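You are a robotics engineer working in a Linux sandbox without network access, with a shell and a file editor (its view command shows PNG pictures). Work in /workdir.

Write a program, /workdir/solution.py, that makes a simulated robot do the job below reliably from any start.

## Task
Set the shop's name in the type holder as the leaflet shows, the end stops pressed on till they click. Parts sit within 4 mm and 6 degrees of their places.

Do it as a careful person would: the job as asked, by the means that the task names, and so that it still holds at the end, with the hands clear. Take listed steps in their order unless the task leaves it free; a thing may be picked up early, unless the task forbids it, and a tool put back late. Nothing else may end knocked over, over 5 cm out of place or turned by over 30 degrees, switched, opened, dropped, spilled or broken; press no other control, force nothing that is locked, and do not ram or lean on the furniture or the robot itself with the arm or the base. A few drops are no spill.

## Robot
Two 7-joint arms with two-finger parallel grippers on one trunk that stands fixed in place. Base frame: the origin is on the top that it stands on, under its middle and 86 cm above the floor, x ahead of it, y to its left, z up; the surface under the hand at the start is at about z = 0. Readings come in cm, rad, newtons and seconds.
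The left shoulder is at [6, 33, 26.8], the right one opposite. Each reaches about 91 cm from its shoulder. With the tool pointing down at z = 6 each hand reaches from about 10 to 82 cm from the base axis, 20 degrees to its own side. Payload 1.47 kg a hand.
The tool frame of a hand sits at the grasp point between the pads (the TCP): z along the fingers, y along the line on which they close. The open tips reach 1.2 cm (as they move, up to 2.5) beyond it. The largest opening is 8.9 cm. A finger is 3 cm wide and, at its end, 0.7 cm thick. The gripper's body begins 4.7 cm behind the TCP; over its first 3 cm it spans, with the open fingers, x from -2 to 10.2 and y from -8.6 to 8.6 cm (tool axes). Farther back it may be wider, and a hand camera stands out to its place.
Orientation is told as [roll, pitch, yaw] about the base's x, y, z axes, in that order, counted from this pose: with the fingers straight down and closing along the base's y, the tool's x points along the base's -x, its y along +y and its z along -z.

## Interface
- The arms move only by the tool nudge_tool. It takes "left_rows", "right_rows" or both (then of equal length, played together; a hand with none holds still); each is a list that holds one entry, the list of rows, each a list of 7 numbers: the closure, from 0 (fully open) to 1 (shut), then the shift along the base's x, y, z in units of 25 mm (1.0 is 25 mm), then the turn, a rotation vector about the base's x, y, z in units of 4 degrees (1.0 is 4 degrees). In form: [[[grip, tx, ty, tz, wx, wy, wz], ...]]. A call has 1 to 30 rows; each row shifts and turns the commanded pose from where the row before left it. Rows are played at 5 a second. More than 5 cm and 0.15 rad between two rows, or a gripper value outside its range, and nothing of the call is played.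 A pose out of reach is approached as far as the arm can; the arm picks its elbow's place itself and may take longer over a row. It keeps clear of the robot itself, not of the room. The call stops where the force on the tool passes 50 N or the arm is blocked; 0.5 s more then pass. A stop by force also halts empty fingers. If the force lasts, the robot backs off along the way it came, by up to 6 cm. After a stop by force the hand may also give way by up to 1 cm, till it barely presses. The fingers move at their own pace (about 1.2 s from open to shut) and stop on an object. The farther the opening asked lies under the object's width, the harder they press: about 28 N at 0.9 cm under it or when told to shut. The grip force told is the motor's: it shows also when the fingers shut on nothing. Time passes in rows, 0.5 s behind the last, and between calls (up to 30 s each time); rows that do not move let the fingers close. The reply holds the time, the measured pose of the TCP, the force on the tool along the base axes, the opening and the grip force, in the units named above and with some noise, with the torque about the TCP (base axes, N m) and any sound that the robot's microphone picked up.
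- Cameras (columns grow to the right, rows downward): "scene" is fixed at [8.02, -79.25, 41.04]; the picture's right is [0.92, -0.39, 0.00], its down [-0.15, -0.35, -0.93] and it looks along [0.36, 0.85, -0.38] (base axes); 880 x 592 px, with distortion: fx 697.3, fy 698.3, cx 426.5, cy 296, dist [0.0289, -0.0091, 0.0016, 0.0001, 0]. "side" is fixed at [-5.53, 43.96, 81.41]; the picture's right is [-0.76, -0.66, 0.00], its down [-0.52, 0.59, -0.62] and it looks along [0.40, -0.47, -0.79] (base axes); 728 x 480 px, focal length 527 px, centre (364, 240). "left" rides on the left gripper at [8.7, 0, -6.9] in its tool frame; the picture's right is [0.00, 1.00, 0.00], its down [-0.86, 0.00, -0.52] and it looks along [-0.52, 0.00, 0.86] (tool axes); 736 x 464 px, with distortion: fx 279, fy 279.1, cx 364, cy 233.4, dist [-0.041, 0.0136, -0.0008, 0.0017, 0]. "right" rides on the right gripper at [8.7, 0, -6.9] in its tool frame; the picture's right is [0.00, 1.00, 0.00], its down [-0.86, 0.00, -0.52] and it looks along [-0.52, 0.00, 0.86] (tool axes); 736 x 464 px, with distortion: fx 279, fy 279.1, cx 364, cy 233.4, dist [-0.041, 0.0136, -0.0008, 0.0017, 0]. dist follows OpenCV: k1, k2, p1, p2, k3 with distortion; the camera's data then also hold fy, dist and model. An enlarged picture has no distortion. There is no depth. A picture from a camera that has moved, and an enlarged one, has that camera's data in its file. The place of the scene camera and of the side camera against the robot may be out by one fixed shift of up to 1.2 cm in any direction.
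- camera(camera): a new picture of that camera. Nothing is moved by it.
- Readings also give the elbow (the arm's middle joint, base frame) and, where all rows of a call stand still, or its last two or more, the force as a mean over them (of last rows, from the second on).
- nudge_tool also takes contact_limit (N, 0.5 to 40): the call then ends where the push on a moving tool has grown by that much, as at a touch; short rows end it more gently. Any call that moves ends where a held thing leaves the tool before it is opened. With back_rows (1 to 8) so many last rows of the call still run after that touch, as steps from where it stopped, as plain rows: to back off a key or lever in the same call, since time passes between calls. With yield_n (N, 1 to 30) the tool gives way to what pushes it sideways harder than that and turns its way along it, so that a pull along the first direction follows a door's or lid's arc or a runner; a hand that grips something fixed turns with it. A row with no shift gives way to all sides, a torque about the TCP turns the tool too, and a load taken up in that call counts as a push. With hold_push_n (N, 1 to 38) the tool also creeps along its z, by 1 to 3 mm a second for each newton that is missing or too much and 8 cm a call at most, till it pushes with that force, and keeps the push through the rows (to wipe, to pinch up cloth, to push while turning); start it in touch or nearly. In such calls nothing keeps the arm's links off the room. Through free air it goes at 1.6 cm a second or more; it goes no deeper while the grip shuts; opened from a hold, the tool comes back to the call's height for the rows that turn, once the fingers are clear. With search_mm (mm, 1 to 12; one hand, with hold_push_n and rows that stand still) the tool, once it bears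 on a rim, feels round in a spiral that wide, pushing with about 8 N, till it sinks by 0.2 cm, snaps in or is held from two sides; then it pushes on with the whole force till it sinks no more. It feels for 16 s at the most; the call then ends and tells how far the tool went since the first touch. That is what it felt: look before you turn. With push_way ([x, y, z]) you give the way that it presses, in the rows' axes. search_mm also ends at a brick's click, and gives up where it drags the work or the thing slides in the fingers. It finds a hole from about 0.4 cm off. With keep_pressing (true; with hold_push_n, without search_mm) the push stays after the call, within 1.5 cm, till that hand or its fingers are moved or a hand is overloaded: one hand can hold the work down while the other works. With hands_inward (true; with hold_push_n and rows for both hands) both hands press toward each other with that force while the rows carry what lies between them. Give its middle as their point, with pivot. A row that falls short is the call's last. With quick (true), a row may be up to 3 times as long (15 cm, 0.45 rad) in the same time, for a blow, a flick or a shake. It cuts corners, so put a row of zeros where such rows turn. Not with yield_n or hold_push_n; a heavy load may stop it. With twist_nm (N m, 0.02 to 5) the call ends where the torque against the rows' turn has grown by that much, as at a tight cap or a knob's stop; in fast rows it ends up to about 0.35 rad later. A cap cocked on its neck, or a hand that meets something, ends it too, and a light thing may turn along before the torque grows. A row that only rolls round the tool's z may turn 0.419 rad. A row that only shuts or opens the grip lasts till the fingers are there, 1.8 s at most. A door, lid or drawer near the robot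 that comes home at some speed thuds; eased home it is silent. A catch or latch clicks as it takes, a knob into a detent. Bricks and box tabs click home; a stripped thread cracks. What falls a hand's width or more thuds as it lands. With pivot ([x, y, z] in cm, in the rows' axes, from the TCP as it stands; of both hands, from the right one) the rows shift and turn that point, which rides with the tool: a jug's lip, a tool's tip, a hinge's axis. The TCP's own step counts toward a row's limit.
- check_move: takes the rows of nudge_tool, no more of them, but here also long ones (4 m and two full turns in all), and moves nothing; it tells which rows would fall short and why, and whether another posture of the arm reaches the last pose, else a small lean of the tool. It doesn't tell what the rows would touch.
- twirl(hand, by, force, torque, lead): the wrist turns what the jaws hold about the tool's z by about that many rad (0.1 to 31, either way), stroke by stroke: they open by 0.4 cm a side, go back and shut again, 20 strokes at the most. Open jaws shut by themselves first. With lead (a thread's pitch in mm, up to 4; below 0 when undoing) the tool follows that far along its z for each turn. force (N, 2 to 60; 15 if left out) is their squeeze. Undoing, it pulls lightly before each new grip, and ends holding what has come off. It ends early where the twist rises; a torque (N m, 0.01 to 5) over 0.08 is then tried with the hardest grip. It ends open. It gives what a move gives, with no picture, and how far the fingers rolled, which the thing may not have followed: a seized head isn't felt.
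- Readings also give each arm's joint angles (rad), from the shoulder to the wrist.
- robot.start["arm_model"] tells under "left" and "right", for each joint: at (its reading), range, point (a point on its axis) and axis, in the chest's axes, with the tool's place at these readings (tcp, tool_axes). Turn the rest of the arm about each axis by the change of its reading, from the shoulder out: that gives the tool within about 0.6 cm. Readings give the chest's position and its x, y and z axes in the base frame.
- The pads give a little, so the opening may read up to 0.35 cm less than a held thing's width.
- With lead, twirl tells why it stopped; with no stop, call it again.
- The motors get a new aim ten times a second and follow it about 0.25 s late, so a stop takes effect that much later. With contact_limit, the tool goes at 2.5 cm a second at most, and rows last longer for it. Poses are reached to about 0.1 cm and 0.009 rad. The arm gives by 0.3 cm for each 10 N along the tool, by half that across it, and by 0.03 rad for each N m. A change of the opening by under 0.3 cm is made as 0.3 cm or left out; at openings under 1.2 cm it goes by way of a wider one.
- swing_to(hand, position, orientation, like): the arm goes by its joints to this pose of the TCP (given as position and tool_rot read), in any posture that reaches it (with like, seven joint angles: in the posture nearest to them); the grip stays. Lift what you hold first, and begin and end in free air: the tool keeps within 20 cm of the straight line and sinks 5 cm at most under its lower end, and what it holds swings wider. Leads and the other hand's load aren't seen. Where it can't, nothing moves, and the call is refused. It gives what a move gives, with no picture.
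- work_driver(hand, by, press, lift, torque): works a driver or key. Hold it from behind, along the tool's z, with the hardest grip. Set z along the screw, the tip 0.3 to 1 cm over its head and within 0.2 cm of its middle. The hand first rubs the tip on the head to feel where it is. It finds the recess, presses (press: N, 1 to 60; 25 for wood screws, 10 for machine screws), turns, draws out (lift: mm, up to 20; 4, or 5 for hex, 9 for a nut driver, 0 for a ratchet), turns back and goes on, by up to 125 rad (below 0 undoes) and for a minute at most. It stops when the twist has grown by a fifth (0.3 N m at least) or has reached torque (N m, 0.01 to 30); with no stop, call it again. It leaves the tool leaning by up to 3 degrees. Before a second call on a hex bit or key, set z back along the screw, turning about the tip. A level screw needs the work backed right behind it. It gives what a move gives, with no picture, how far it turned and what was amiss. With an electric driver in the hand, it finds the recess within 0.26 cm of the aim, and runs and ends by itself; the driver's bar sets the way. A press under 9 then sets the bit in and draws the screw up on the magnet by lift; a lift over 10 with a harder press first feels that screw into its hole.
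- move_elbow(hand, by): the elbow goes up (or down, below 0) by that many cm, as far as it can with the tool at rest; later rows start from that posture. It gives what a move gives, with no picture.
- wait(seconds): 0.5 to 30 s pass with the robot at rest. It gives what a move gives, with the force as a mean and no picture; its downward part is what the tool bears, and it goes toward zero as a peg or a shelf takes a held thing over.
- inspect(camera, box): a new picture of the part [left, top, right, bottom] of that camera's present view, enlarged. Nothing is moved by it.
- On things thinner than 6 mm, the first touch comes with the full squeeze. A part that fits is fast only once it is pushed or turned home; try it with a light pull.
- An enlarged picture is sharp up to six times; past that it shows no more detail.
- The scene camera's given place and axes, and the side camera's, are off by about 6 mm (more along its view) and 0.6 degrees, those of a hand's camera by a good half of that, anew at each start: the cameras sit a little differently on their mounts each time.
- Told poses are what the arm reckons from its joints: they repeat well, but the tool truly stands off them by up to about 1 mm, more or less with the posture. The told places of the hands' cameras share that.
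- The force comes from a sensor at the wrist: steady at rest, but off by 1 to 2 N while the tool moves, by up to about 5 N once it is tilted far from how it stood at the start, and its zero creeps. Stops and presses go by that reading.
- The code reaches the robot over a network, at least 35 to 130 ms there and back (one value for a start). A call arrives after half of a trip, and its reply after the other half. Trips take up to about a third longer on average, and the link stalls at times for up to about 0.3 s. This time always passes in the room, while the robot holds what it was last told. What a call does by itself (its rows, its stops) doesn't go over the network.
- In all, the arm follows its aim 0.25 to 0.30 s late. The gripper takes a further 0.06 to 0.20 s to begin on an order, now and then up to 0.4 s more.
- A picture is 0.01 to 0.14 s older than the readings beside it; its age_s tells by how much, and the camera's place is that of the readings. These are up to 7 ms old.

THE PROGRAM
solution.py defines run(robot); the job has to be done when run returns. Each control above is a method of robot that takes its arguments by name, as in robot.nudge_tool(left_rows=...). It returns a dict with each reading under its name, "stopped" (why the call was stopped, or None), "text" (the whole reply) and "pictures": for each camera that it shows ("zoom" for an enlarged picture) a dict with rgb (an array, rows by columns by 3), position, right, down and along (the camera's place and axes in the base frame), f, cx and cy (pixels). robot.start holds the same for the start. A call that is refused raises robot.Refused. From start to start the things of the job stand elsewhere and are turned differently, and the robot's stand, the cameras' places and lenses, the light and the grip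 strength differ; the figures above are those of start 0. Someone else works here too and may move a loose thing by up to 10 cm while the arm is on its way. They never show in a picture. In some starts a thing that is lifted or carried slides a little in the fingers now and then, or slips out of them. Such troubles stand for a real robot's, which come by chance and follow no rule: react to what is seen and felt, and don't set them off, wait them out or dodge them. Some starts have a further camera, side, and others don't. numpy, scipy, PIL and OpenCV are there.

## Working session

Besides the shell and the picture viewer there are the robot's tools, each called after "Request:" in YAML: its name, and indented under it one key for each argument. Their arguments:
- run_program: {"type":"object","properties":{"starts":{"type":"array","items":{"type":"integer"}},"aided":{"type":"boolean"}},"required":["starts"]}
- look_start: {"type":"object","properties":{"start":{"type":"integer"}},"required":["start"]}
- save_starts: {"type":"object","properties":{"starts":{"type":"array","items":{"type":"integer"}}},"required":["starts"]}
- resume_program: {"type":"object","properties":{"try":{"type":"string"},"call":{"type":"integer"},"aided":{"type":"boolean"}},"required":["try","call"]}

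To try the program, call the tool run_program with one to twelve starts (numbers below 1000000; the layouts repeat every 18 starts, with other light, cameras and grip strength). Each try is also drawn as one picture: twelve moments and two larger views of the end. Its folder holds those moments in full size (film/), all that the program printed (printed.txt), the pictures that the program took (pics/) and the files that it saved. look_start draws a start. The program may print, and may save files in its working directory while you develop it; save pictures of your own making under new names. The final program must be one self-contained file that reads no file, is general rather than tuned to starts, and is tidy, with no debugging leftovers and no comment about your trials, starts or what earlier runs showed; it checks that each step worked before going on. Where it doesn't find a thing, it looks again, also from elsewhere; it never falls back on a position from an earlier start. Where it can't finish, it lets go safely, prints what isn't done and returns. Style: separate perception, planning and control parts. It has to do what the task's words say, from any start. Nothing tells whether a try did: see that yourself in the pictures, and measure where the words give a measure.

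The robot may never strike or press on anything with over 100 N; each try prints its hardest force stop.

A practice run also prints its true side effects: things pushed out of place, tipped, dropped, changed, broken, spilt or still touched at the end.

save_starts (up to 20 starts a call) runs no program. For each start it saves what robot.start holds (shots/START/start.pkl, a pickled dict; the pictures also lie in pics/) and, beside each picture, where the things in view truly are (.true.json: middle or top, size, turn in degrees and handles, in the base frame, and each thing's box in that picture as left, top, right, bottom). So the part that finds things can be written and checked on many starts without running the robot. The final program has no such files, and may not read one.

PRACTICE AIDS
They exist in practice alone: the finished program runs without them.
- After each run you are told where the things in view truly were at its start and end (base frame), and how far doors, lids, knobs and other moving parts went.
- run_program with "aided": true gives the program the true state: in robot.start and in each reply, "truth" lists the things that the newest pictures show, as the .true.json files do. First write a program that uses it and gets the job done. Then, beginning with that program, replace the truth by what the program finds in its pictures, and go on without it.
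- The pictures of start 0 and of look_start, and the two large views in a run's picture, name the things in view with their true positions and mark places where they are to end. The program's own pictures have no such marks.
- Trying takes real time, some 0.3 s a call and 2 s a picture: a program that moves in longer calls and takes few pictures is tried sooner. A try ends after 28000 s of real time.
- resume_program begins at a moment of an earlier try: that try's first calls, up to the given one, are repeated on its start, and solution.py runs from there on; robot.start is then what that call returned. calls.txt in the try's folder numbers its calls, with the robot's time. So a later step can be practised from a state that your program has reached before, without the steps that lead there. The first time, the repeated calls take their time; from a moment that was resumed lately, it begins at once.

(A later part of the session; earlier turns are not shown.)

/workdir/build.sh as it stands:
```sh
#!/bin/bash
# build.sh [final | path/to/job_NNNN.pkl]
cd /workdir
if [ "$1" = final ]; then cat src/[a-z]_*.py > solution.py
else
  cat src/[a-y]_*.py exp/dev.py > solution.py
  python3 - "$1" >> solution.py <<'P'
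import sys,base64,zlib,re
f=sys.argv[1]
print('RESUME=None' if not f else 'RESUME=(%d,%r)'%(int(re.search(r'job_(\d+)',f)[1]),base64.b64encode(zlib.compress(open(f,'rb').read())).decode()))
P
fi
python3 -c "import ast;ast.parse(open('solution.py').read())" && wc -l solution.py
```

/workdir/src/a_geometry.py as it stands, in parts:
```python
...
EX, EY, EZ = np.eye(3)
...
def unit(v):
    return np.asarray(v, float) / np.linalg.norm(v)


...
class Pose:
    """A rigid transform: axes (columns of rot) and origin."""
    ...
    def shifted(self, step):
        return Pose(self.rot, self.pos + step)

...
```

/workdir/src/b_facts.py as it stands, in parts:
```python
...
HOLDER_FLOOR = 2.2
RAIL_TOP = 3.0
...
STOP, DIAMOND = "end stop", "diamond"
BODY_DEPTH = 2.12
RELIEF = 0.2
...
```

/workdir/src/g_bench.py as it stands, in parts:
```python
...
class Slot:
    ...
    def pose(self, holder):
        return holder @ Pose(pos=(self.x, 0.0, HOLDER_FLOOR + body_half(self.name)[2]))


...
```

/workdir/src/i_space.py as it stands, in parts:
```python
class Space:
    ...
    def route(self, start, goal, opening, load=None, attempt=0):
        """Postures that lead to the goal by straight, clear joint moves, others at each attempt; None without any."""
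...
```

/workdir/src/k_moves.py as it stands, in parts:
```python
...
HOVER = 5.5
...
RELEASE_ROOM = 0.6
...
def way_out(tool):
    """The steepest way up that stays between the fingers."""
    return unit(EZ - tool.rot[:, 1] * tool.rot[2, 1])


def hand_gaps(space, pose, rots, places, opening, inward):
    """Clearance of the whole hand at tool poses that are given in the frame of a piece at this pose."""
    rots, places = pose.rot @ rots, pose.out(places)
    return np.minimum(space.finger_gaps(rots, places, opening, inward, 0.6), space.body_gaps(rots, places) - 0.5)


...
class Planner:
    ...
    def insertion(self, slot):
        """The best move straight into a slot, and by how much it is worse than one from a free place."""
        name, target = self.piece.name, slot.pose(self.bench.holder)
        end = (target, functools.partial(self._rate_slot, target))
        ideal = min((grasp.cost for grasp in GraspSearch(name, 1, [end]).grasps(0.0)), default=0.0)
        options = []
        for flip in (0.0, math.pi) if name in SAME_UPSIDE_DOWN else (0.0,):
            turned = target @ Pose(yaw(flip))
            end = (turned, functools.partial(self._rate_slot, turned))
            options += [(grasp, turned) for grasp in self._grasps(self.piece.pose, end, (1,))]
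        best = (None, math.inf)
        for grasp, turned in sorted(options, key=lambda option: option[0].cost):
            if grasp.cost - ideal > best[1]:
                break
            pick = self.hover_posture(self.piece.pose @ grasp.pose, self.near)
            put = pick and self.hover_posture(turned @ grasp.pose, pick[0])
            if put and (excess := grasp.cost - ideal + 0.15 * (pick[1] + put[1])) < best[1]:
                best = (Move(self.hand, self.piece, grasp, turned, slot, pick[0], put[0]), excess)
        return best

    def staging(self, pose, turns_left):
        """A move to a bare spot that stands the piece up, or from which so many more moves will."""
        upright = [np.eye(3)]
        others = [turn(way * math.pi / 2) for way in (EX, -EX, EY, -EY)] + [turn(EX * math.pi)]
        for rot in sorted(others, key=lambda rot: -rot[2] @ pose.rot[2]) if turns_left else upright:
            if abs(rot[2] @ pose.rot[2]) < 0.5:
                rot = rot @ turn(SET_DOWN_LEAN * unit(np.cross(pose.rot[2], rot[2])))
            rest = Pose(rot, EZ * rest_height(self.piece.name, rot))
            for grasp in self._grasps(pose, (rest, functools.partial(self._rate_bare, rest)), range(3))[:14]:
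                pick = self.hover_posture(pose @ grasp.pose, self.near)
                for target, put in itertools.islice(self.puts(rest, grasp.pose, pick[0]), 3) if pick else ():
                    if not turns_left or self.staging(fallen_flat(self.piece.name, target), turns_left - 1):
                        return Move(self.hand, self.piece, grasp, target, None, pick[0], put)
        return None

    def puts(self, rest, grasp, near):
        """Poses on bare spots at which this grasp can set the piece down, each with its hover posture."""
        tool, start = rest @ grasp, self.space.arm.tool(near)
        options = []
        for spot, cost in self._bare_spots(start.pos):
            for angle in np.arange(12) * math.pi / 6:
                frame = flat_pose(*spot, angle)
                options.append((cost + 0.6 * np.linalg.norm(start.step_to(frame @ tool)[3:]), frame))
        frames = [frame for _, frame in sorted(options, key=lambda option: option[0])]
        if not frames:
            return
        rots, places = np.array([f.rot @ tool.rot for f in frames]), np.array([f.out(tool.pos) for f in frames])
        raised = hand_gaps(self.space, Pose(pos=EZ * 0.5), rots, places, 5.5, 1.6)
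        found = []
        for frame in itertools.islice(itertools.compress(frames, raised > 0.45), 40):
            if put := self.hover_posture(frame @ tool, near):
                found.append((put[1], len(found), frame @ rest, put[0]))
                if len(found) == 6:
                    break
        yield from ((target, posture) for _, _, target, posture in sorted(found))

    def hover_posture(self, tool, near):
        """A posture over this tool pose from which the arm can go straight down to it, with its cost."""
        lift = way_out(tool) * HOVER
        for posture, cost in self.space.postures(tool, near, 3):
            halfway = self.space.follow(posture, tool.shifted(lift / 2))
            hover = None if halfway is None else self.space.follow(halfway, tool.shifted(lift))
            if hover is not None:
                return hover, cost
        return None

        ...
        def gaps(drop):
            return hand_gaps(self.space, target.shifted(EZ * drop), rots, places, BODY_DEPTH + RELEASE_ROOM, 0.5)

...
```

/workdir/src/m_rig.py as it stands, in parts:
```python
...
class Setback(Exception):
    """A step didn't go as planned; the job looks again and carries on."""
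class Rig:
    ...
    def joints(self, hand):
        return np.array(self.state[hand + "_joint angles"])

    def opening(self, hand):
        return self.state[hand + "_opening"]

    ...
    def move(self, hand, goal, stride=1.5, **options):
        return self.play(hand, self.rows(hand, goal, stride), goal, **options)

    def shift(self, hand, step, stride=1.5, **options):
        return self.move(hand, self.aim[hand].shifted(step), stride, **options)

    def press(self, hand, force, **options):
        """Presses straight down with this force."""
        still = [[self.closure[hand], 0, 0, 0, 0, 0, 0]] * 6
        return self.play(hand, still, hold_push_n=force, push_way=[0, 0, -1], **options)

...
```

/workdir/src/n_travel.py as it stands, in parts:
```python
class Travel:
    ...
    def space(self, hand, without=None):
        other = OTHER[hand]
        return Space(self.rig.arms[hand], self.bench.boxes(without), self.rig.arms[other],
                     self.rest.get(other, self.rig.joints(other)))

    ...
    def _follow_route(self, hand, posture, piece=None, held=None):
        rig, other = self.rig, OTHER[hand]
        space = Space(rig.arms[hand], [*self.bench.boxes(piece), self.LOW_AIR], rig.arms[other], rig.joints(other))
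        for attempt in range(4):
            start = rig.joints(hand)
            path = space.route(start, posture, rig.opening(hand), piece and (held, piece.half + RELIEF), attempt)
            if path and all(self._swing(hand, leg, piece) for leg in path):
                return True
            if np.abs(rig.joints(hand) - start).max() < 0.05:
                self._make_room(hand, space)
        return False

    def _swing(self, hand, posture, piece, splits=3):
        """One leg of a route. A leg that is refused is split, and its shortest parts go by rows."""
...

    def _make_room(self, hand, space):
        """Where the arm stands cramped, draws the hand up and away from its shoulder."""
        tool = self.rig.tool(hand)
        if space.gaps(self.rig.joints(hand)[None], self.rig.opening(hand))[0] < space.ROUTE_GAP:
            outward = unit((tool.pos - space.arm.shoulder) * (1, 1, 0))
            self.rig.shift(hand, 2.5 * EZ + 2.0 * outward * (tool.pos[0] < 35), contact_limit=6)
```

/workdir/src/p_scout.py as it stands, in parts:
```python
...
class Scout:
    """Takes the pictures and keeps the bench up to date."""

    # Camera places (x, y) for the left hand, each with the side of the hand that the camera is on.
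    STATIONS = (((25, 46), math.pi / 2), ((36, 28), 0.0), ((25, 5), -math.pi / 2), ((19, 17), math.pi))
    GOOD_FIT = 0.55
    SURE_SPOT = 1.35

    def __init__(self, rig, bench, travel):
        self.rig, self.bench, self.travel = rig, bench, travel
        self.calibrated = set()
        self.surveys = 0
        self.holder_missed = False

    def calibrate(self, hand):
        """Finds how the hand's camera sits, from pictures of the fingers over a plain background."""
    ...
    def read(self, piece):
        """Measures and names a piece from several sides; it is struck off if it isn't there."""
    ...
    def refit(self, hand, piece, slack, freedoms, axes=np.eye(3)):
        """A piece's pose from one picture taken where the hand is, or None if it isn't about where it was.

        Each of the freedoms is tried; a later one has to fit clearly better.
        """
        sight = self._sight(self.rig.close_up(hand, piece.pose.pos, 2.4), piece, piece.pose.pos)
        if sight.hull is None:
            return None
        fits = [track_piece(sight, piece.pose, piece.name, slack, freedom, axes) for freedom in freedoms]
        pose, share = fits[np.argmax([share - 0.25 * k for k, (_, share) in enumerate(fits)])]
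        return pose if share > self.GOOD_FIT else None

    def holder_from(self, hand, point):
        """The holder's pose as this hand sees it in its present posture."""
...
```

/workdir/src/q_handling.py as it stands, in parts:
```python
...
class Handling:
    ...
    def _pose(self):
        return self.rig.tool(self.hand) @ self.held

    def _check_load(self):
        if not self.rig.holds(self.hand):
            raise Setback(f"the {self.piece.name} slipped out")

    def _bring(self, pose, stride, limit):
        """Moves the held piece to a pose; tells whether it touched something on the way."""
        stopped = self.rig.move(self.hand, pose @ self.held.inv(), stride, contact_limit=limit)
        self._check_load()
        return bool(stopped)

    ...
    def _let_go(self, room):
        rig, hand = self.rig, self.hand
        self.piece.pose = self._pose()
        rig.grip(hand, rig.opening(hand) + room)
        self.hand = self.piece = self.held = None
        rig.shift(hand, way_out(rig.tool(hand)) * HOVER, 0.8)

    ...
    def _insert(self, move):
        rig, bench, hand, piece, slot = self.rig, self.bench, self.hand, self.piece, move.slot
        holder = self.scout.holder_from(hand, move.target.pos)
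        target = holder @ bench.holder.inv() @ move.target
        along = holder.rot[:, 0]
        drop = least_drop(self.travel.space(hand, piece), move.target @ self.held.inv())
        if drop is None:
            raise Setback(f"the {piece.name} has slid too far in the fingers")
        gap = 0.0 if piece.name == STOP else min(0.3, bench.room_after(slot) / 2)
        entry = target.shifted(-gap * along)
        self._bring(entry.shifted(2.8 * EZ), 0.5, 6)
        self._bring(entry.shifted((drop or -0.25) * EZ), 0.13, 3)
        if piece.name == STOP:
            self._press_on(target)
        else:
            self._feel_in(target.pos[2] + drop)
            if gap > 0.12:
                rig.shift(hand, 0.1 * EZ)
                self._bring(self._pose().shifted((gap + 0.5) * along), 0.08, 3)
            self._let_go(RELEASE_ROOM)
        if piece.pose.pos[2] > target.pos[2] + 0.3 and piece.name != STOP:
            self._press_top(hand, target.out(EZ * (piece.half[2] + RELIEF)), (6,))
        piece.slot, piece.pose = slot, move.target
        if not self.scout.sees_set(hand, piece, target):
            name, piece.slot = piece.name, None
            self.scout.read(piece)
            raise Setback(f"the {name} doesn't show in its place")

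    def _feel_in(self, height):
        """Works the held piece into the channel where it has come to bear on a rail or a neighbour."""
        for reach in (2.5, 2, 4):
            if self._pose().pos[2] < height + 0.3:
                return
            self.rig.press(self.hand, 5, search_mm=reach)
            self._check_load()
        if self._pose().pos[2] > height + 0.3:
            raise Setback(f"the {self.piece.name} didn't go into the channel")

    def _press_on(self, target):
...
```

```bash
cd /workdir && python3 - <<'P'
def sub(f,*pairs):
    s=open(f).read()
    for a,b in pairs:
        assert s.count(a)==1,(f,a,s.count(a))
        s=s.replace(a,b)
    open(f,'w').write(s)
sub('src/k_moves.py',
('''            pick = self.hover_posture(self.piece.pose @ grasp.pose, self.near)
            put = pick and self.hover_posture(turned @ grasp.pose, pick[0])
''','''            pick = self.hover_posture(self.piece.pose @ grasp.pose, grasp.opening, self.near)
            put = pick and self.hover_posture(turned @ grasp.pose, BODY_DEPTH + RELEASE_ROOM, pick[0])
'''),
("pick = self.hover_posture(pose @ grasp.pose, self.near)","pick = self.hover_posture(pose @ grasp.pose, grasp.opening, self.near)"),
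("if put := self.hover_posture(frame @ tool, near):","if put := self.hover_posture(frame @ tool, 4.0, near):"),
('''    def hover_posture(self, tool, near):
        """A posture over this tool pose from which the arm can go straight down to it, with its cost."""
        lift = way_out(tool) * HOVER
''','''    def hover_posture(self, tool, opening, near):
        """A posture over this tool pose from which the arm can go straight down to it, with its cost."""
        lift = way_out(tool) * HOVER
        if hand_gaps(self.space, Pose(), np.array([tool.rot] * 2), tool.pos + np.outer((0.5, 1), lift), opening, 0).min() < 0.05:
            return None
'''))
sub('src/n_travel.py',
('''        for attempt in range(4):
            start = rig.joints(hand)
            path = space.route(start, posture, rig.opening(hand), piece and (held, piece.half + RELIEF), attempt)
            if path and all(self._swing(hand, leg, piece) for leg in path):
                return True
            if np.abs(rig.joints(hand) - start).max() < 0.05:
                self._make_room(hand, space)
        return False
''','''        for attempt in range(4):
            if space.gaps(rig.joints(hand)[None], rig.opening(hand))[0] < (space.ROUTE_GAP if attempt else 0.3):
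                self._make_room(hand)
            path = space.route(rig.joints(hand), posture, rig.opening(hand), piece and (held, piece.half + RELIEF), attempt)
            if path and all(self._swing(hand, leg, piece) for leg in path):
                return True
        return False
'''),
('''    def _make_room(self, hand, space):
        """Where the arm stands cramped, draws the hand up and away from its shoulder."""
        tool = self.rig.tool(hand)
        if space.gaps(self.rig.joints(hand)[None], self.rig.opening(hand))[0] < space.ROUTE_GAP:
            outward = unit((tool.pos - space.arm.shoulder) * (1, 1, 0))
            self.rig.shift(hand, 2.5 * EZ + 2.0 * outward * (tool.pos[0] < 35), contact_limit=6)
''','''    def _make_room(self, hand):
        """Draws a hand that stands cramped up and away from the nearer of the arms' feet."""
        place = self.rig.tool(hand).pos
        away = min(((place - foot) * (1, 1, 0) for foot in self.bench.feet), key=np.linalg.norm)
        self.rig.shift(hand, 2.5 * EZ + 2.0 * unit(away) * (place[0] < 35), contact_limit=6)
'''))
sub('src/p_scout.py',
('''        return pose if share > self.GOOD_FIT else None

    def holder_from''','''        return pose if share > (self.GOOD_FIT if piece.failed_picks else self.CLOSE_FIT) else None

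    def holder_from'''),
('''    GOOD_FIT = 0.55
''','''    GOOD_FIT = 0.55
    CLOSE_FIT = 0.68
'''))
sub('src/q_handling.py',
('''            self._feel_in(target.pos[2] + drop)
            if gap > 0.12:
                rig.shift(hand, 0.1 * EZ)
                self._bring(self._pose().shifted((gap + 0.5) * along), 0.08, 3)
            self._let_go(RELEASE_ROOM)
        if piece.pose.pos[2] > target.pos[2] + 0.3 and piece.name != STOP:
''','''            self._feel_in(move.target.pos[2] + (drop + RAIL_TOP - HOLDER_FLOOR) / 2 + 0.05)
            if gap > 0.12:
                self._close_up(target, along)
            self._let_go(RELEASE_ROOM)
        if piece.pose.pos[2] > move.target.pos[2] + 0.4 and piece.name != STOP:
'''),
('''        """Works the held piece into the channel where it has come to bear on a rail or a neighbour."""
        for reach in (2.5, 2, 4):
            if self._pose().pos[2] < height + 0.3:
                return
            self.rig.press(self.hand, 5, search_mm=reach)
            self._check_load()
        if self._pose().pos[2] > height + 0.3:
            raise Setback(f"the {self.piece.name} didn't go into the channel")
''','''        """Works the held piece down under this height where it has come to bear on a rail or a neighbour."""
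        for reach in (2.5, 2, 4):
            if self._pose().pos[2] < height:
                return
            self.rig.press(self.hand, 5, search_mm=reach)
            self._check_load()
        if self._pose().pos[2] > height:
            raise Setback(f"the {self.piece.name} didn't go into the channel")

    def _close_up(self, target, along):
        """Slides the held piece along the channel against its neighbour, more firmly where it stops short."""
        self.rig.shift(self.hand, 0.1 * EZ)
        short = (target.pos - self._pose().pos) @ along
        for limit in (3, 6, 6):
            self._bring(self._pose().shifted((short + 0.5) * along), 0.08, limit)
            short = (target.pos - self._pose().pos) @ along
            if short < 0.1:
                return
'''))
P
./build.sh; python3 exp/t_plan.py "[2,4,6]"
```

```text
2413 solution.py
2 (20, 0) 66
4 (20, 0) 43
  V        left  [16. 33.  1.] up[-1.  0.  0.] -> (array([26., 52.,  1.]), array([-1.,  0.,  0.])) ax1 op2.8 cost 8.9 tilt 53/52 legs 2 1 2.2s 
6 (19, 0) 44
```

Request:
run_program:
  starts: [8,9,10,11,12,13,14,15,16,17]
  aided: true

```text
start 8: the program ran to its end; ended at 1581 s after 783 calls; force stops 1, the hardest at 50 N; side effects: none; picture: runs/021_start8/film.png
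truly, at the start (base frame, cm): type holder middle [22.5, 0.7, 1.7], turned -163.0 degrees; diamond type middle [17.0, 37.8, 1.1], turned -101.0 degrees; letter l type middle [29.4, -14.0, 2.2], turned -176.0 degrees; letter e type middle [18.1, 20.5, 0.8], turned -123.0 degrees; letter v type middle [24.3, 20.6, 2.3], turned 138.0 degrees; letter a type middle [25.7, -19.4, 2.4], turned 40.0 degrees; letter r type middle [30.0, 25.4, 2.3], turned 21.0 degrees; letter r type middle [16.8, -26.0, 0.9], turned -158.0 degrees; letter o type middle [20.8, 30.0, 2.3], turned -88.0 degrees; diamond type middle [19.2, -10.0, 1.5], turned -19.0 degrees; end stop middle [33.7, 31.7, 1.0], turned 121.0 degrees; end stop middle [23.9, -30.5, 2.0], turned -50.0 degrees; letter t type middle [28.3, 31.4, 2.2], turned -90.0 degrees; leaflet middle [62.4, 12.4, 13.3], turned -98.0 degrees; type tray middle [25.5, 28.6, 0.7], turned -90.0 degrees; letter n type middle [28.2, -24.9, 2.2], turned -87.0 degrees
truly, at the end (base frame, cm): type holder middle [22.5, 0.7, 1.7], turned -163.0 degrees; diamond type middle [28.9, 2.7, 3.4], turned -163.0 degrees; letter l type middle [27.5, 2.2, 3.4], turned -163.0 degrees; letter e type middle [26.1, 1.8, 3.4], turned -163.0 degrees; letter v type middle [24.5, 1.3, 3.4], turned -163.0 degrees; letter a type middle [22.6, 0.7, 3.4], turned -163.0 degrees; letter r type middle [19.2, -0.3, 3.4], turned -163.0 degrees; letter r type middle [20.8, 0.2, 3.4], turned -163.0 degrees; letter o type middle [17.4, -0.8, 3.4], turned -163.0 degrees; diamond type middle [15.9, -1.3, 3.4], turned 17.0 degrees; end stop middle [30.6, 3.2, 3.2], turned 17.0 degrees; end stop middle [14.4, -1.8, 3.2], turned 17.0 degrees; letter t type middle [28.3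, 31.4, 2.2], turned -90.0 degrees; type tray middle [25.5, 28.6, 0.7], turned -90.0 degrees; letter n type middle [28.2, -24.9, 2.2], turned -87.0 degrees; type board middle [25.3, -22.4, 0.7], turned -86.0 degrees
Setback: the type holder isn't where it was seen.
Setback: the end stop isn't where it was seen.
Setback: the type holder isn't where it was seen.
Setback: the type holder isn't where it was seen.
Setback: the type holder isn't where it was seen.
The name is set and both end stops have clicked.

start 9: the program ran to its end; ended at 1499 s after 748 calls; force stops 0; side effects: none; picture: runs/021_start9/film.png
truly, at the start (base frame, cm): type holder middle [33.2, 4.8, 1.7], turned 127.0 degrees; diamond type middle [33.5, 44.8, 0.6], turned 88.0 degrees; letter l type middle [30.5, -13.2, 2.3], turned -156.0 degrees; letter e type middle [37.4, 21.2, 1.2], turned -21.0 degrees; letter v type middle [21.0, 35.7, 0.9], turned -32.0 degrees; letter a type middle [38.9, -34.1, 1.0], turned 143.0 degrees; letter r type middle [32.5, 23.9, 2.2], turned 39.0 degrees; letter r type middle [33.0, -30.1, 2.2], turned -95.0 degrees; letter o type middle [27.1, 40.1, 2.2], turned -172.0 degrees; diamond type middle [21.8, -28.5, 0.6], turned -169.0 degrees; end stop middle [33.2, 38.7, 2.0], turned -5.0 degrees; end stop middle [23.2, -24.1, 1.4], turned -132.0 degrees; letter t type middle [32.8, 33.9, 2.2], turned -90.0 degrees; type tray middle [30.0, 31.2, 0.7], turned -90.0 degrees; leaflet middle [64.5, 3.3, 13.3], turned -89.0 degrees; letter n type middle [33.4, -24.8, 2.2], turned -95.0 degrees
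truly, at the end (base frame, cm): type holder middle [33.2, 4.8, 1.7], turned 127.0 degrees; diamond type middle [29.1, 10.3, 3.4], turned -53.0 degrees; letter l type middle [36.4, 0.6, 3.4], turned 127.0 degrees; letter e type middle [35.5, 1.8, 3.4], turned 127.0 degrees; letter v type middle [34.5, 3.1, 3.4], turned 127.0 degrees; letter a type middle [33.3, 4.7, 3.4], turned 127.0 degrees; letter r type middle [32.2, 6.2, 3.4], turned 127.0 degrees; letter r type middle [31.2, 7.6, 3.4], turned 127.0 degrees; letter o type middle [30.0, 9.0, 3.4], turned 127.0 degrees; diamond type middle [37.3, -0.6, 3.4], turned 126.0 degrees; end stop middle [28.1, 11.6, 3.2], turned -53.0 degrees; end stop middle [38.3, -1.9, 3.2], turned -53.0 degrees; letter t type middle [32.8, 33.9, 2.2], turned -90.0 degrees; type tray middle [30.0, 31.2, 0.7], turned -90.0 degrees; letter n type middle [33.4, -24.8, 2.2], turned -95.0 degrees; type board middle [30.9, -21.8, 0.7], turned -95.0 degrees
Setback: the R slipped out.
Setback: the fingers didn't get round the R.
Setback: the fingers didn't get round the R.
Setback: the fingers didn't get round the R.
Setback: the fingers didn't get round the R.
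Setback: the A slipped out on the way.
Setback: the L sits askew in the fingers.
The name is set and both end stops have clicked.

start 10: the program ran to its end; ended at 2203 s after 992 calls; force stops 0; side effects: none; picture: runs/021_start10/film.png
truly, at the start (base frame, cm): type holder middle [29.1, -4.0, 1.7], turned 30.0 degrees; diamond type middle [16.3, 19.9, 1.1], turned 63.0 degrees; letter l type middle [26.7, -38.9, 2.2], turned 140.0 degrees; letter e type middle [32.0, 26.3, 2.3], turned -82.0 degrees; letter v type middle [18.3, 27.7, 1.1], turned 83.0 degrees; letter a type middle [27.0, -20.7, 2.2], turned -126.0 degrees; letter r type middle [32.9, 16.0, 0.9], turned -129.0 degrees; letter r type middle [34.1, -24.9, 0.9], turned 25.0 degrees; letter o type middle [21.2, 12.5, 2.3], turned -135.0 degrees; diamond type middle [18.7, -27.8, 1.2], turned 16.0 degrees; end stop middle [22.0, 33.5, 1.4], turned -8.0 degrees; end stop middle [19.1, -32.8, 1.0], turned -129.0 degrees; letter t type middle [28.9, 22.0, 2.2], turned -109.0 degrees; leaflet middle [60.4, -1.4, 13.3], turned -86.0 degrees; type tray middle [25.4, 20.4, 0.7], turned -109.0 degrees; letter n type middle [30.6, -31.0, 2.2], turned -68.0 degrees
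truly, at the end (base frame, cm): type holder middle [29.1, -4.0, 1.7], turned 30.0 degrees; diamond type middle [39.9, 36.1, 0.6], turned 179.0 degrees; letter l type middle [24.1, -6.8, 2.9], turned -143.0 degrees; letter e type middle [25.8, -5.8, 3.4], turned 29.0 degrees; letter v type middle [27.3, -5.0, 3.4], turned 29.0 degrees; letter a type middle [29.0, -4.0, 3.4], turned 29.0 degrees; letter r type middle [30.6, -3.1, 3.4], turned 29.0 degrees; letter r type middle [32.1, -2.3, 3.4], turned 29.0 degrees; letter o type middle [33.7, -1.4, 3.4], turned -151.0 degrees; diamond type middle [35.1, -0.6, 3.4], turned 30.0 degrees; end stop middle [36.5, 0.2, 3.2], turned -150.0 degrees; end stop middle [21.7, -8.2, 3.2], turned -151.0 degrees; letter n type middle [30.6, -31.0, 2.2], turned -68.0 degrees; type board middle [27.0, -29.6, 0.7], turned -68.0 degrees; letter t type middle [28.9, 22.0, 2.2], turned -109.0 degrees; type tray middle [25.4, 20.4, 0.7], turned -109.0 degrees
Setback: the L doesn't show in its place.
Setback: no way was found to take the L.
Setback: no way was found to take the L.
Setback: no way was found to take the L.
Setback: no way was found to take the L.
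Setback: no way was found to take the L.
Setback: no way was found to take the L.
Setback: no way was found to take the L.
Setback: no way was found to take the L.
Setback: no way was found to take the L.
Setback: the fingers didn't get round the L.
Setback: no way was found to take the L.
Setback: no way was found to take the L.
Setback: no way was found to take the L.
Setback: no way was found to take the L.
Setback: no way was found to take the L.
Setback: no way was found to take the L.
Setback: no way was found to take the L.
Setback: no way was found to take the L.
Setback: the L isn't where it was seen.
Setback: no way was found to take the L.
Setback: no way was found to take the L.
Setback: no way was found to take the L.
Setback: no way was found to take the L.
Setback: no way was found to take the L.
Setback: no way was found to take the L.
Setback: no way was found to take the L.
Setback: no way was found to take the L.
Setback: no way was found to take the L.
Setback: no way was found to take the L.
Setback: no way was found to take the L.
Setback: no way was found to take the L.
Setback: no way was found to take the L.
Setback: no way was found to take the L.
Setback: no way was found to take the L.
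Setback: no way was found to take the L.
Setback: no way was found to take the L.
Setback: no way was found to take the L.
Setback: no way was found to take the L.
Setback: no way was found to take the L.
Not set: L, diamond.

start 11: the program ran to its end; ended at 1744 s after 866 calls; force stops 0; side effects: none; picture: runs/021_start11/film.png
truly, at the start (base frame, cm): type holder middle [26.8, 1.1, 1.7], turned -59.0 degrees; diamond type middle [25.6, 25.7, 1.6], turned 171.0 degrees; letter l type middle [34.4, -24.2, 2.3], turned 130.0 degrees; letter e type middle [31.1, 19.1, 2.2], turned -36.0 degrees; letter v type middle [36.2, 21.7, 1.6], turned -137.0 degrees; letter a type middle [28.1, -34.1, 2.2], turned 77.0 degrees; letter r type middle [29.9, 24.2, 2.3], turned -177.0 degrees; letter r type middle [37.2, -38.5, 1.2], turned 64.0 degrees; letter o type middle [27.8, 35.0, 2.2], turned 7.0 degrees; diamond type middle [37.0, -17.7, 1.2], turned -10.0 degrees; end stop middle [34.4, 36.2, 2.2], turned -23.0 degrees; end stop middle [22.4, -29.5, 1.4], turned -54.0 degrees; letter t type middle [32.1, 30.4, 2.2], turned -94.0 degrees; type tray middle [29.1, 27.9, 0.7], turned -94.0 degrees; leaflet middle [67.9, 1.1, 13.3], turned -90.0 degrees; letter n type middle [32.8, -28.9, 2.2], turned -90.0 degrees
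truly, at the end (base frame, cm): type holder middle [26.8, 1.1, 1.7], turned -59.0 degrees; diamond type middle [23.2, 6.9, 3.4], turned -58.0 degrees; letter l type middle [24.0, 5.6, 3.4], turned -58.0 degrees; letter e type middle [24.8, 4.3, 3.4], turned -59.0 degrees; letter v type middle [25.7, 2.9, 3.4], turned -59.0 degrees; letter a type middle [26.7, 1.2, 3.4], turned -59.0 degrees; letter r type middle [28.5, -1.9, 3.4], turned -59.0 degrees; letter r type middle [27.7, -0.4, 3.4], turned -59.0 degrees; letter o type middle [29.5, -3.4, 3.4], turned 121.0 degrees; diamond type middle [30.3, -4.8, 3.4], turned 122.0 degrees; end stop middle [31.2, -6.2, 3.2], turned -58.0 degrees; end stop middle [22.4, 8.3, 3.2], turned -58.0 degrees; letter t type middle [32.1, 30.4, 2.2], turned -94.0 degrees; letter n type middle [32.8, -28.9, 2.2], turned -90.0 degrees; type tray middle [29.1, 27.9, 0.7], turned -94.0 degrees; type board middle [30.0, -26.2, 0.7], turned -90.0 degrees
Setback: the type holder isn't where it was seen.
Setback: the end stop slipped out.
Setback: the R slipped out on the way.
Setback: the type holder isn't where it was seen.
Setback: the R slipped out.
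Setback: the type holder isn't where it was seen.
The name is set and both end stops have clicked.

start 12: the program ran to its end; ended at 869 s after 442 calls; force stops 0; side effects: none; picture: runs/021_start12/film.png
truly, at the start (base frame, cm): type holder middle [23.5, -13.6, 1.7], turned -3.0 degrees; diamond type middle [26.8, 25.8, 2.2], turned -83.0 degrees; letter l type middle [26.6, -40.2, 2.2], turned -6.0 degrees; letter e type middle [28.9, 11.2, 2.2], turned 110.0 degrees; letter v type middle [18.5, 13.8, 0.9], turned 62.0 degrees; letter a type middle [25.8, -34.9, 2.2], turned -161.0 degrees; letter r type middle [23.1, 4.0, 1.2], turned 115.0 degrees; letter r type middle [20.0, -24.3, 2.2], turned 89.0 degrees; letter o type middle [17.3, 17.2, 1.1], turned -42.0 degrees; diamond type middle [17.6, -48.0, 1.2], turned 0.0 degrees; end stop middle [33.6, 26.4, 1.0], turned -69.0 degrees; end stop middle [25.5, -24.7, 2.1], turned -134.0 degrees; leaflet middle [59.3, -13.1, 13.3], turned -97.0 degrees; letter n type middle [29.8, -33.6, 2.2], turned -71.0 degrees; type board middle [26.3, -31.9, 0.7], turned -71.0 degrees; letter t type middle [27.8, 21.0, 2.2], turned -75.0 degrees
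truly, at the end (base frame, cm): type holder middle [23.5, -13.6, 1.7], turned -3.0 degrees; diamond type middle [30.3, -14.0, 3.4], turned 177.0 degrees; letter l type middle [18.1, -13.3, 3.4], turned -4.0 degrees; letter e type middle [19.7, -13.4, 3.4], turned -3.0 degrees; letter v type middle [21.4, -13.5, 3.4], turned -3.0 degrees; letter a type middle [23.4, -13.6, 3.4], turned -3.0 degrees; letter r type middle [25.2, -13.7, 3.4], turned -3.0 degrees; letter r type middle [26.9, -13.8, 3.4], turned -3.0 degrees; letter o type middle [28.7, -13.9, 3.4], turned -3.0 degrees; diamond type middle [16.7, -13.2, 3.4], turned -3.0 degrees; end stop middle [32.0, -14.0, 3.2], turned 177.0 degrees; end stop middle [15.0, -13.2, 3.2], turned -3.0 degrees; letter n type middle [29.8, -33.6, 2.2], turned -71.0 degrees; type board middle [26.3, -31.9, 0.7], turned -71.0 degrees; letter t type middle [27.8, 21.0, 2.2], turned -75.0 degrees; type tray middle [25.7, 17.6, 0.7], turned -75.0 degrees
Setback: the fingers didn't get round the end stop.
The name is set and both end stops have clicked.

start 13: the program ran to its end; ended at 1200 s after 634 calls; force stops 0; side effects: none; picture: runs/021_start13/film.png
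truly, at the start (base frame, cm): type holder middle [35.0, -5.6, 1.7], turned 106.0 degrees; diamond type middle [33.2, 7.8, 0.6], turned 91.0 degrees; letter l type middle [32.2, -40.8, 2.4], turned 102.0 degrees; letter e type middle [29.2, 13.3, 2.4], turned 117.0 degrees; letter v type middle [25.6, 14.2, 2.3], turned -76.0 degrees; letter a type middle [37.2, -23.9, 1.1], turned -91.0 degrees; letter r type middle [21.5, 23.4, 0.9], turned -39.0 degrees; letter r type middle [28.7, -43.0, 2.3], turned 145.0 degrees; letter o type middle [38.2, 29.9, 1.1], turned 105.0 degrees; diamond type middle [34.6, -28.9, 2.4], turned 95.0 degrees; end stop middle [37.4, 15.2, 1.0], turned 1.0 degrees; end stop middle [30.0, -27.0, 2.2], turned 53.0 degrees; letter n type middle [34.4, -36.2, 2.2], turned -75.0 degrees; leaflet middle [62.7, -15.8, 13.3], turned -90.0 degrees; type board middle [31.0, -34.3, 0.7], turned -75.0 degrees; letter t type middle [32.8, 23.9, 2.2], turned -90.0 degrees
truly, at the end (base frame, cm): type holder middle [35.0, -5.6, 1.7], turned 106.0 degrees; diamond type middle [36.9, -12.1, 3.4], turned -74.0 degrees; letter l type middle [36.5, -10.7, 3.4], turned 108.0 degrees; letter e type middle [36.1, -9.2, 3.4], turned 106.0 degrees; letter v type middle [35.6, -7.6, 3.4], turned 106.0 degrees; letter a type middle [35.0, -5.7, 3.4], turned 106.0 degrees; letter r type middle [34.5, -3.9, 3.4], turned 106.0 degrees; letter r type middle [34.1, -2.3, 3.4], turned 106.0 degrees; letter o type middle [33.5, -0.5, 3.4], turned 106.0 degrees; diamond type middle [33.1, 1.0, 3.4], turned -74.0 degrees; end stop middle [32.6, 2.6, 3.2], turned -74.0 degrees; end stop middle [37.4, -13.7, 3.2], turned 106.0 degrees; letter n type middle [34.4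, -36.2, 2.2], turned -75.0 degrees; type board middle [31.0, -34.3, 0.7], turned -75.0 degrees; letter t type middle [32.8, 23.9, 2.2], turned -90.0 degrees; type tray middle [30.0, 21.2, 0.7], turned -90.0 degrees
The name is set and both end stops have clicked.

start 14: the program ran to its end; ended at 1190 s after 612 calls; force stops 0; side effects: none; picture: runs/021_start14/film.png
truly, at the start (base frame, cm): type holder middle [30.6, 2.8, 1.7], turned -150.0 degrees; diamond type middle [26.9, 27.6, 1.8], turned -90.0 degrees; letter l type middle [28.9, -25.2, 2.2], turned 92.0 degrees; letter e type middle [38.5, 29.6, 0.8], turned 139.0 degrees; letter v type middle [33.2, 18.0, 2.2], turned -10.0 degrees; letter a type middle [31.7, -20.2, 2.3], turned 38.0 degrees; letter r type middle [23.6, 12.4, 0.9], turned -129.0 degrees; letter r type middle [28.4, -34.2, 1.2], turned -22.0 degrees; letter o type middle [31.8, 40.5, 1.0], turned -106.0 degrees; diamond type middle [24.0, -33.4, 2.2], turned -83.0 degrees; end stop middle [33.5, 23.6, 2.0], turned -117.0 degrees; end stop middle [23.9, -22.2, 2.0], turned 22.0 degrees; letter t type middle [32.8, 28.9, 2.2], turned -90.0 degrees; type tray middle [30.0, 26.2, 0.7], turned -90.0 degrees; leaflet middle [63.6, 0.5, 13.3], turned -84.0 degrees; letter n type middle [26.0, -29.1, 2.2], turned -115.0 degrees
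truly, at the end (base frame, cm): type holder middle [30.6, 2.9, 1.7], turned -150.0 degrees; diamond type middle [36.3, 6.2, 3.4], turned -150.0 degrees; letter l type middle [35.2, 5.5, 3.4], turned -150.0 degrees; letter e type middle [33.8, 4.8, 3.4], turned -150.0 degrees; letter v type middle [32.4, 3.9, 3.4], turned -150.0 degrees; letter a type middle [30.7, 2.9, 3.4], turned -150.0 degrees; letter r type middle [29.1, 2.0, 3.4], turned -150.0 degrees; letter r type middle [27.6, 1.2, 3.4], turned -150.0 degrees; letter o type middle [26.0, 0.2, 3.4], turned 30.0 degrees; diamond type middle [24.6, -0.5, 3.4], turned 30.0 degrees; end stop middle [23.2, -1.4, 3.2], turned -150.0 degrees; end stop middle [37.9, 7.1, 3.2], turned 31.0 degrees; letter t type middle [32.8, 28.9, 2.2], turned -90.0 degrees; letter n type middle [26.0, -29.1, 2.2], turned -115.0 degrees; type tray middle [30.0, 26.2, 0.7], turned -90.0 degrees; type board middle [24.6, -25.5, 0.7], turned -115.0 degrees
Setback: the L doesn't show in its place.
Setback: no way was found to take the L.
The name is set and both end stops have clicked.

start 15: the program ran to its end; ended at 960 s after 480 calls; force stops 0; side effects: none; picture: runs/021_start15/film.png
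truly, at the start (base frame, cm): type holder middle [21.8, 0.7, 1.7], turned 118.0 degrees; diamond type middle [27.4, 19.5, 2.2], turned 123.0 degrees; letter l type middle [20.3, -16.0, 1.2], turned 0.0 degrees; letter e type middle [21.0, 24.1, 2.2], turned -174.0 degrees; letter v type middle [27.2, 24.3, 2.2], turned 46.0 degrees; letter a type middle [26.0, -36.2, 2.4], turned 100.0 degrees; letter r type middle [32.2, 17.7, 1.2], turned 165.0 degrees; letter r type middle [18.2, -32.4, 1.5], turned 108.0 degrees; letter o type middle [33.5, 29.8, 1.0], turned 180.0 degrees; diamond type middle [31.0, -38.3, 2.4], turned -157.0 degrees; end stop middle [17.4, 20.3, 1.4], turned -124.0 degrees; end stop middle [26.0, -25.5, 2.2], turned 45.0 degrees; letter t type middle [27.8, 28.9, 2.2], turned -90.0 degrees; leaflet middle [57.3, -0.9, 13.3], turned -97.0 degrees; type tray middle [25.0, 26.2, 0.7], turned -90.0 degrees; letter n type middle [28.8, -31.6, 2.2], turned -96.0 degrees
truly, at the end (base frame, cm): type holder middle [21.8, 0.7, 1.7], turned 118.0 degrees; diamond type middle [25.0, -5.3, 3.4], turned 119.0 degrees; letter l type middle [24.3, -4.0, 3.4], turned 118.0 degrees; letter e type middle [23.6, -2.7, 3.4], turned 118.0 degrees; letter v type middle [22.8, -1.2, 3.4], turned 118.0 degrees; letter a type middle [21.9, 0.6, 3.4], turned 118.0 degrees; letter r type middle [20.2, 3.7, 3.4], turned 118.0 degrees; letter r type middle [21.0, 2.2, 3.4], turned 118.0 degrees; letter o type middle [19.3, 5.3, 3.4], turned -62.0 degrees; diamond type middle [18.5, 6.7, 3.4], turned 118.0 degrees; end stop middle [25.8, -6.8, 3.3], turned 119.0 degrees; end stop middle [17.8, 8.2, 3.2], turned -62.0 degrees; letter n type middle [28.8, -31.6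, 2.2], turned -96.0 degrees; letter t type middle [27.8, 28.9, 2.2], turned -90.0 degrees; type board middle [26.2, -28.7, 0.7], turned -96.0 degrees; type tray middle [25.0, 26.2, 0.7], turned -90.0 degrees
Setback: the L doesn't show in its place.
The name is set and both end stops have clicked.

start 16: the program ran to its end; ended at 1129 s after 582 calls; force stops 0; side effects: none; picture: runs/021_start16/film.png
truly, at the start (base frame, cm): type holder middle [34.2, -1.1, 1.7], turned 100.0 degrees; diamond type middle [23.8, 38.6, 1.2], turned -53.0 degrees; letter l type middle [23.5, -17.9, 0.7], turned -34.0 degrees; letter e type middle [36.9, 27.6, 1.2], turned -2.0 degrees; letter v type middle [32.4, 34.1, 2.2], turned -6.0 degrees; letter a type middle [36.9, -35.7, 2.4], turned 167.0 degrees; letter r type middle [22.4, 13.6, 0.9], turned -18.0 degrees; letter r type middle [33.4, -18.4, 2.2], turned 37.0 degrees; letter o type middle [30.7, 17.5, 2.2], turned 76.0 degrees; diamond type middle [23.3, -29.0, 0.6], turned -168.0 degrees; end stop middle [21.7, 24.7, 1.0], turned 177.0 degrees; end stop middle [28.1, -33.1, 2.0], turned 68.0 degrees; letter t type middle [32.7, 29.0, 2.2], turned -94.0 degrees; type tray middle [29.8, 26.5, 0.7], turned -94.0 degrees; leaflet middle [63.8, 1.3, 13.3], turned -87.0 degrees; letter n type middle [34.2, -28.9, 2.2], turned -91.0 degrees
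truly, at the end (base frame, cm): type holder middle [34.2, -1.1, 1.7], turned 100.0 degrees; diamond type middle [32.9, 5.6, 3.4], turned 100.0 degrees; letter l type middle [35.2, -6.3, 3.4], turned 100.0 degrees; letter e type middle [34.9, -4.8, 3.4], turned 100.0 degrees; letter v type middle [34.6, -3.2, 3.4], turned 100.0 degrees; letter a type middle [34.2, -1.2, 3.4], turned 100.0 degrees; letter r type middle [33.9, 0.6, 3.4], turned 100.0 degrees; letter r type middle [33.5, 2.3, 3.4], turned 100.0 degrees; letter o type middle [33.3, 4.1, 3.4], turned 100.0 degrees; diamond type middle [35.5, -7.8, 3.4], turned -80.0 degrees; end stop middle [35.7, -9.4, 3.2], turned 100.0 degrees; end stop middle [32.7, 7.2, 3.2], turned 100.0 degrees; letter t type middle [32.7, 29.0, 2.2], turned -94.0 degrees; letter n type middle [34.2, -28.9, 2.2], turned -91.0 degrees; type tray middle [29.7, 26.5, 0.7], turned -94.0 degrees; type board middle [31.5, -26.2, 0.7], turned -91.0 degrees
Setback: the end stop slipped out.
Setback: the end stop slipped out on the way.
Setback: the diamond sits askew in the fingers.
The name is set and both end stops have clicked.

start 17: the program ran to its end; ended at 1543 s after 815 calls; force stops 0; side effects: none; picture: runs/021_start17/film.png
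truly, at the start (base frame, cm): type holder middle [31.0, 0.0, 1.7], turned -90.0 degrees; diamond type middle [37.5, 36.7, 1.2], turned 8.0 degrees; letter l type middle [22.3, -39.5, 0.7], turned -56.0 degrees; letter e type middle [33.4, 34.5, 2.2], turned -85.0 degrees; letter v type middle [22.5, 23.6, 0.9], turned -158.0 degrees; letter a type middle [38.1, -27.2, 1.0], turned -157.0 degrees; letter r type middle [36.4, 23.1, 2.4], turned 152.0 degrees; letter r type middle [25.6, -17.2, 2.2], turned 8.0 degrees; letter o type middle [28.8, 34.9, 2.2], turned -172.0 degrees; diamond type middle [21.7, -28.9, 1.2], turned 74.0 degrees; end stop middle [23.1, 34.7, 1.4], turned 106.0 degrees; end stop middle [30.3, -18.6, 2.0], turned 1.0 degrees; letter t type middle [33.9, 29.2, 2.2], turned -85.0 degrees; type tray middle [31.3, 26.2, 0.7], turned -85.0 degrees; leaflet middle [64.6, -6.4, 13.3], turned -82.0 degrees; letter n type middle [32.0, -28.9, 2.2], turned -89.0 degrees
truly, at the end (base frame, cm): type holder middle [31.0, 0.0, 1.7], turned -90.0 degrees; diamond type middle [31.0, 6.8, 3.4], turned 90.0 degrees; letter l type middle [31.0, 5.3, 3.4], turned -90.0 degrees; letter e type middle [31.0, 3.8, 3.4], turned -90.0 degrees; letter v type middle [31.0, 2.1, 3.4], turned -90.0 degrees; letter a type middle [31.0, 0.2, 3.4], turned -90.0 degrees; letter r type middle [31.0, -1.7, 3.4], turned -90.0 degrees; letter r type middle [31.0, -3.4, 3.4], turned -90.0 degrees; letter o type middle [31.0, -5.2, 3.4], turned -90.0 degrees; diamond type middle [31.0, -6.8, 3.4], turned -90.0 degrees; end stop middle [31.0, 8.5, 3.2], turned -90.0 degrees; end stop middle [31.0, -8.5, 3.2], turned 90.0 degrees; letter t type middle [33.9, 29.2, 2.2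], turned -85.0 degrees; letter n type middle [32.0, -28.9, 2.2], turned -89.0 degrees; type tray middle [31.3, 26.2, 0.7], turned -85.0 degrees; type board middle [29.2, -26.2, 0.7], turned -89.0 degrees
Setback: the diamond slipped out on the way.
Setback: the V slipped out.
Setback: the L slipped out on the way.
Setback: the diamond slipped out.
Setback: the diamond slipped out.
The name is set and both end stops have clicked.
```

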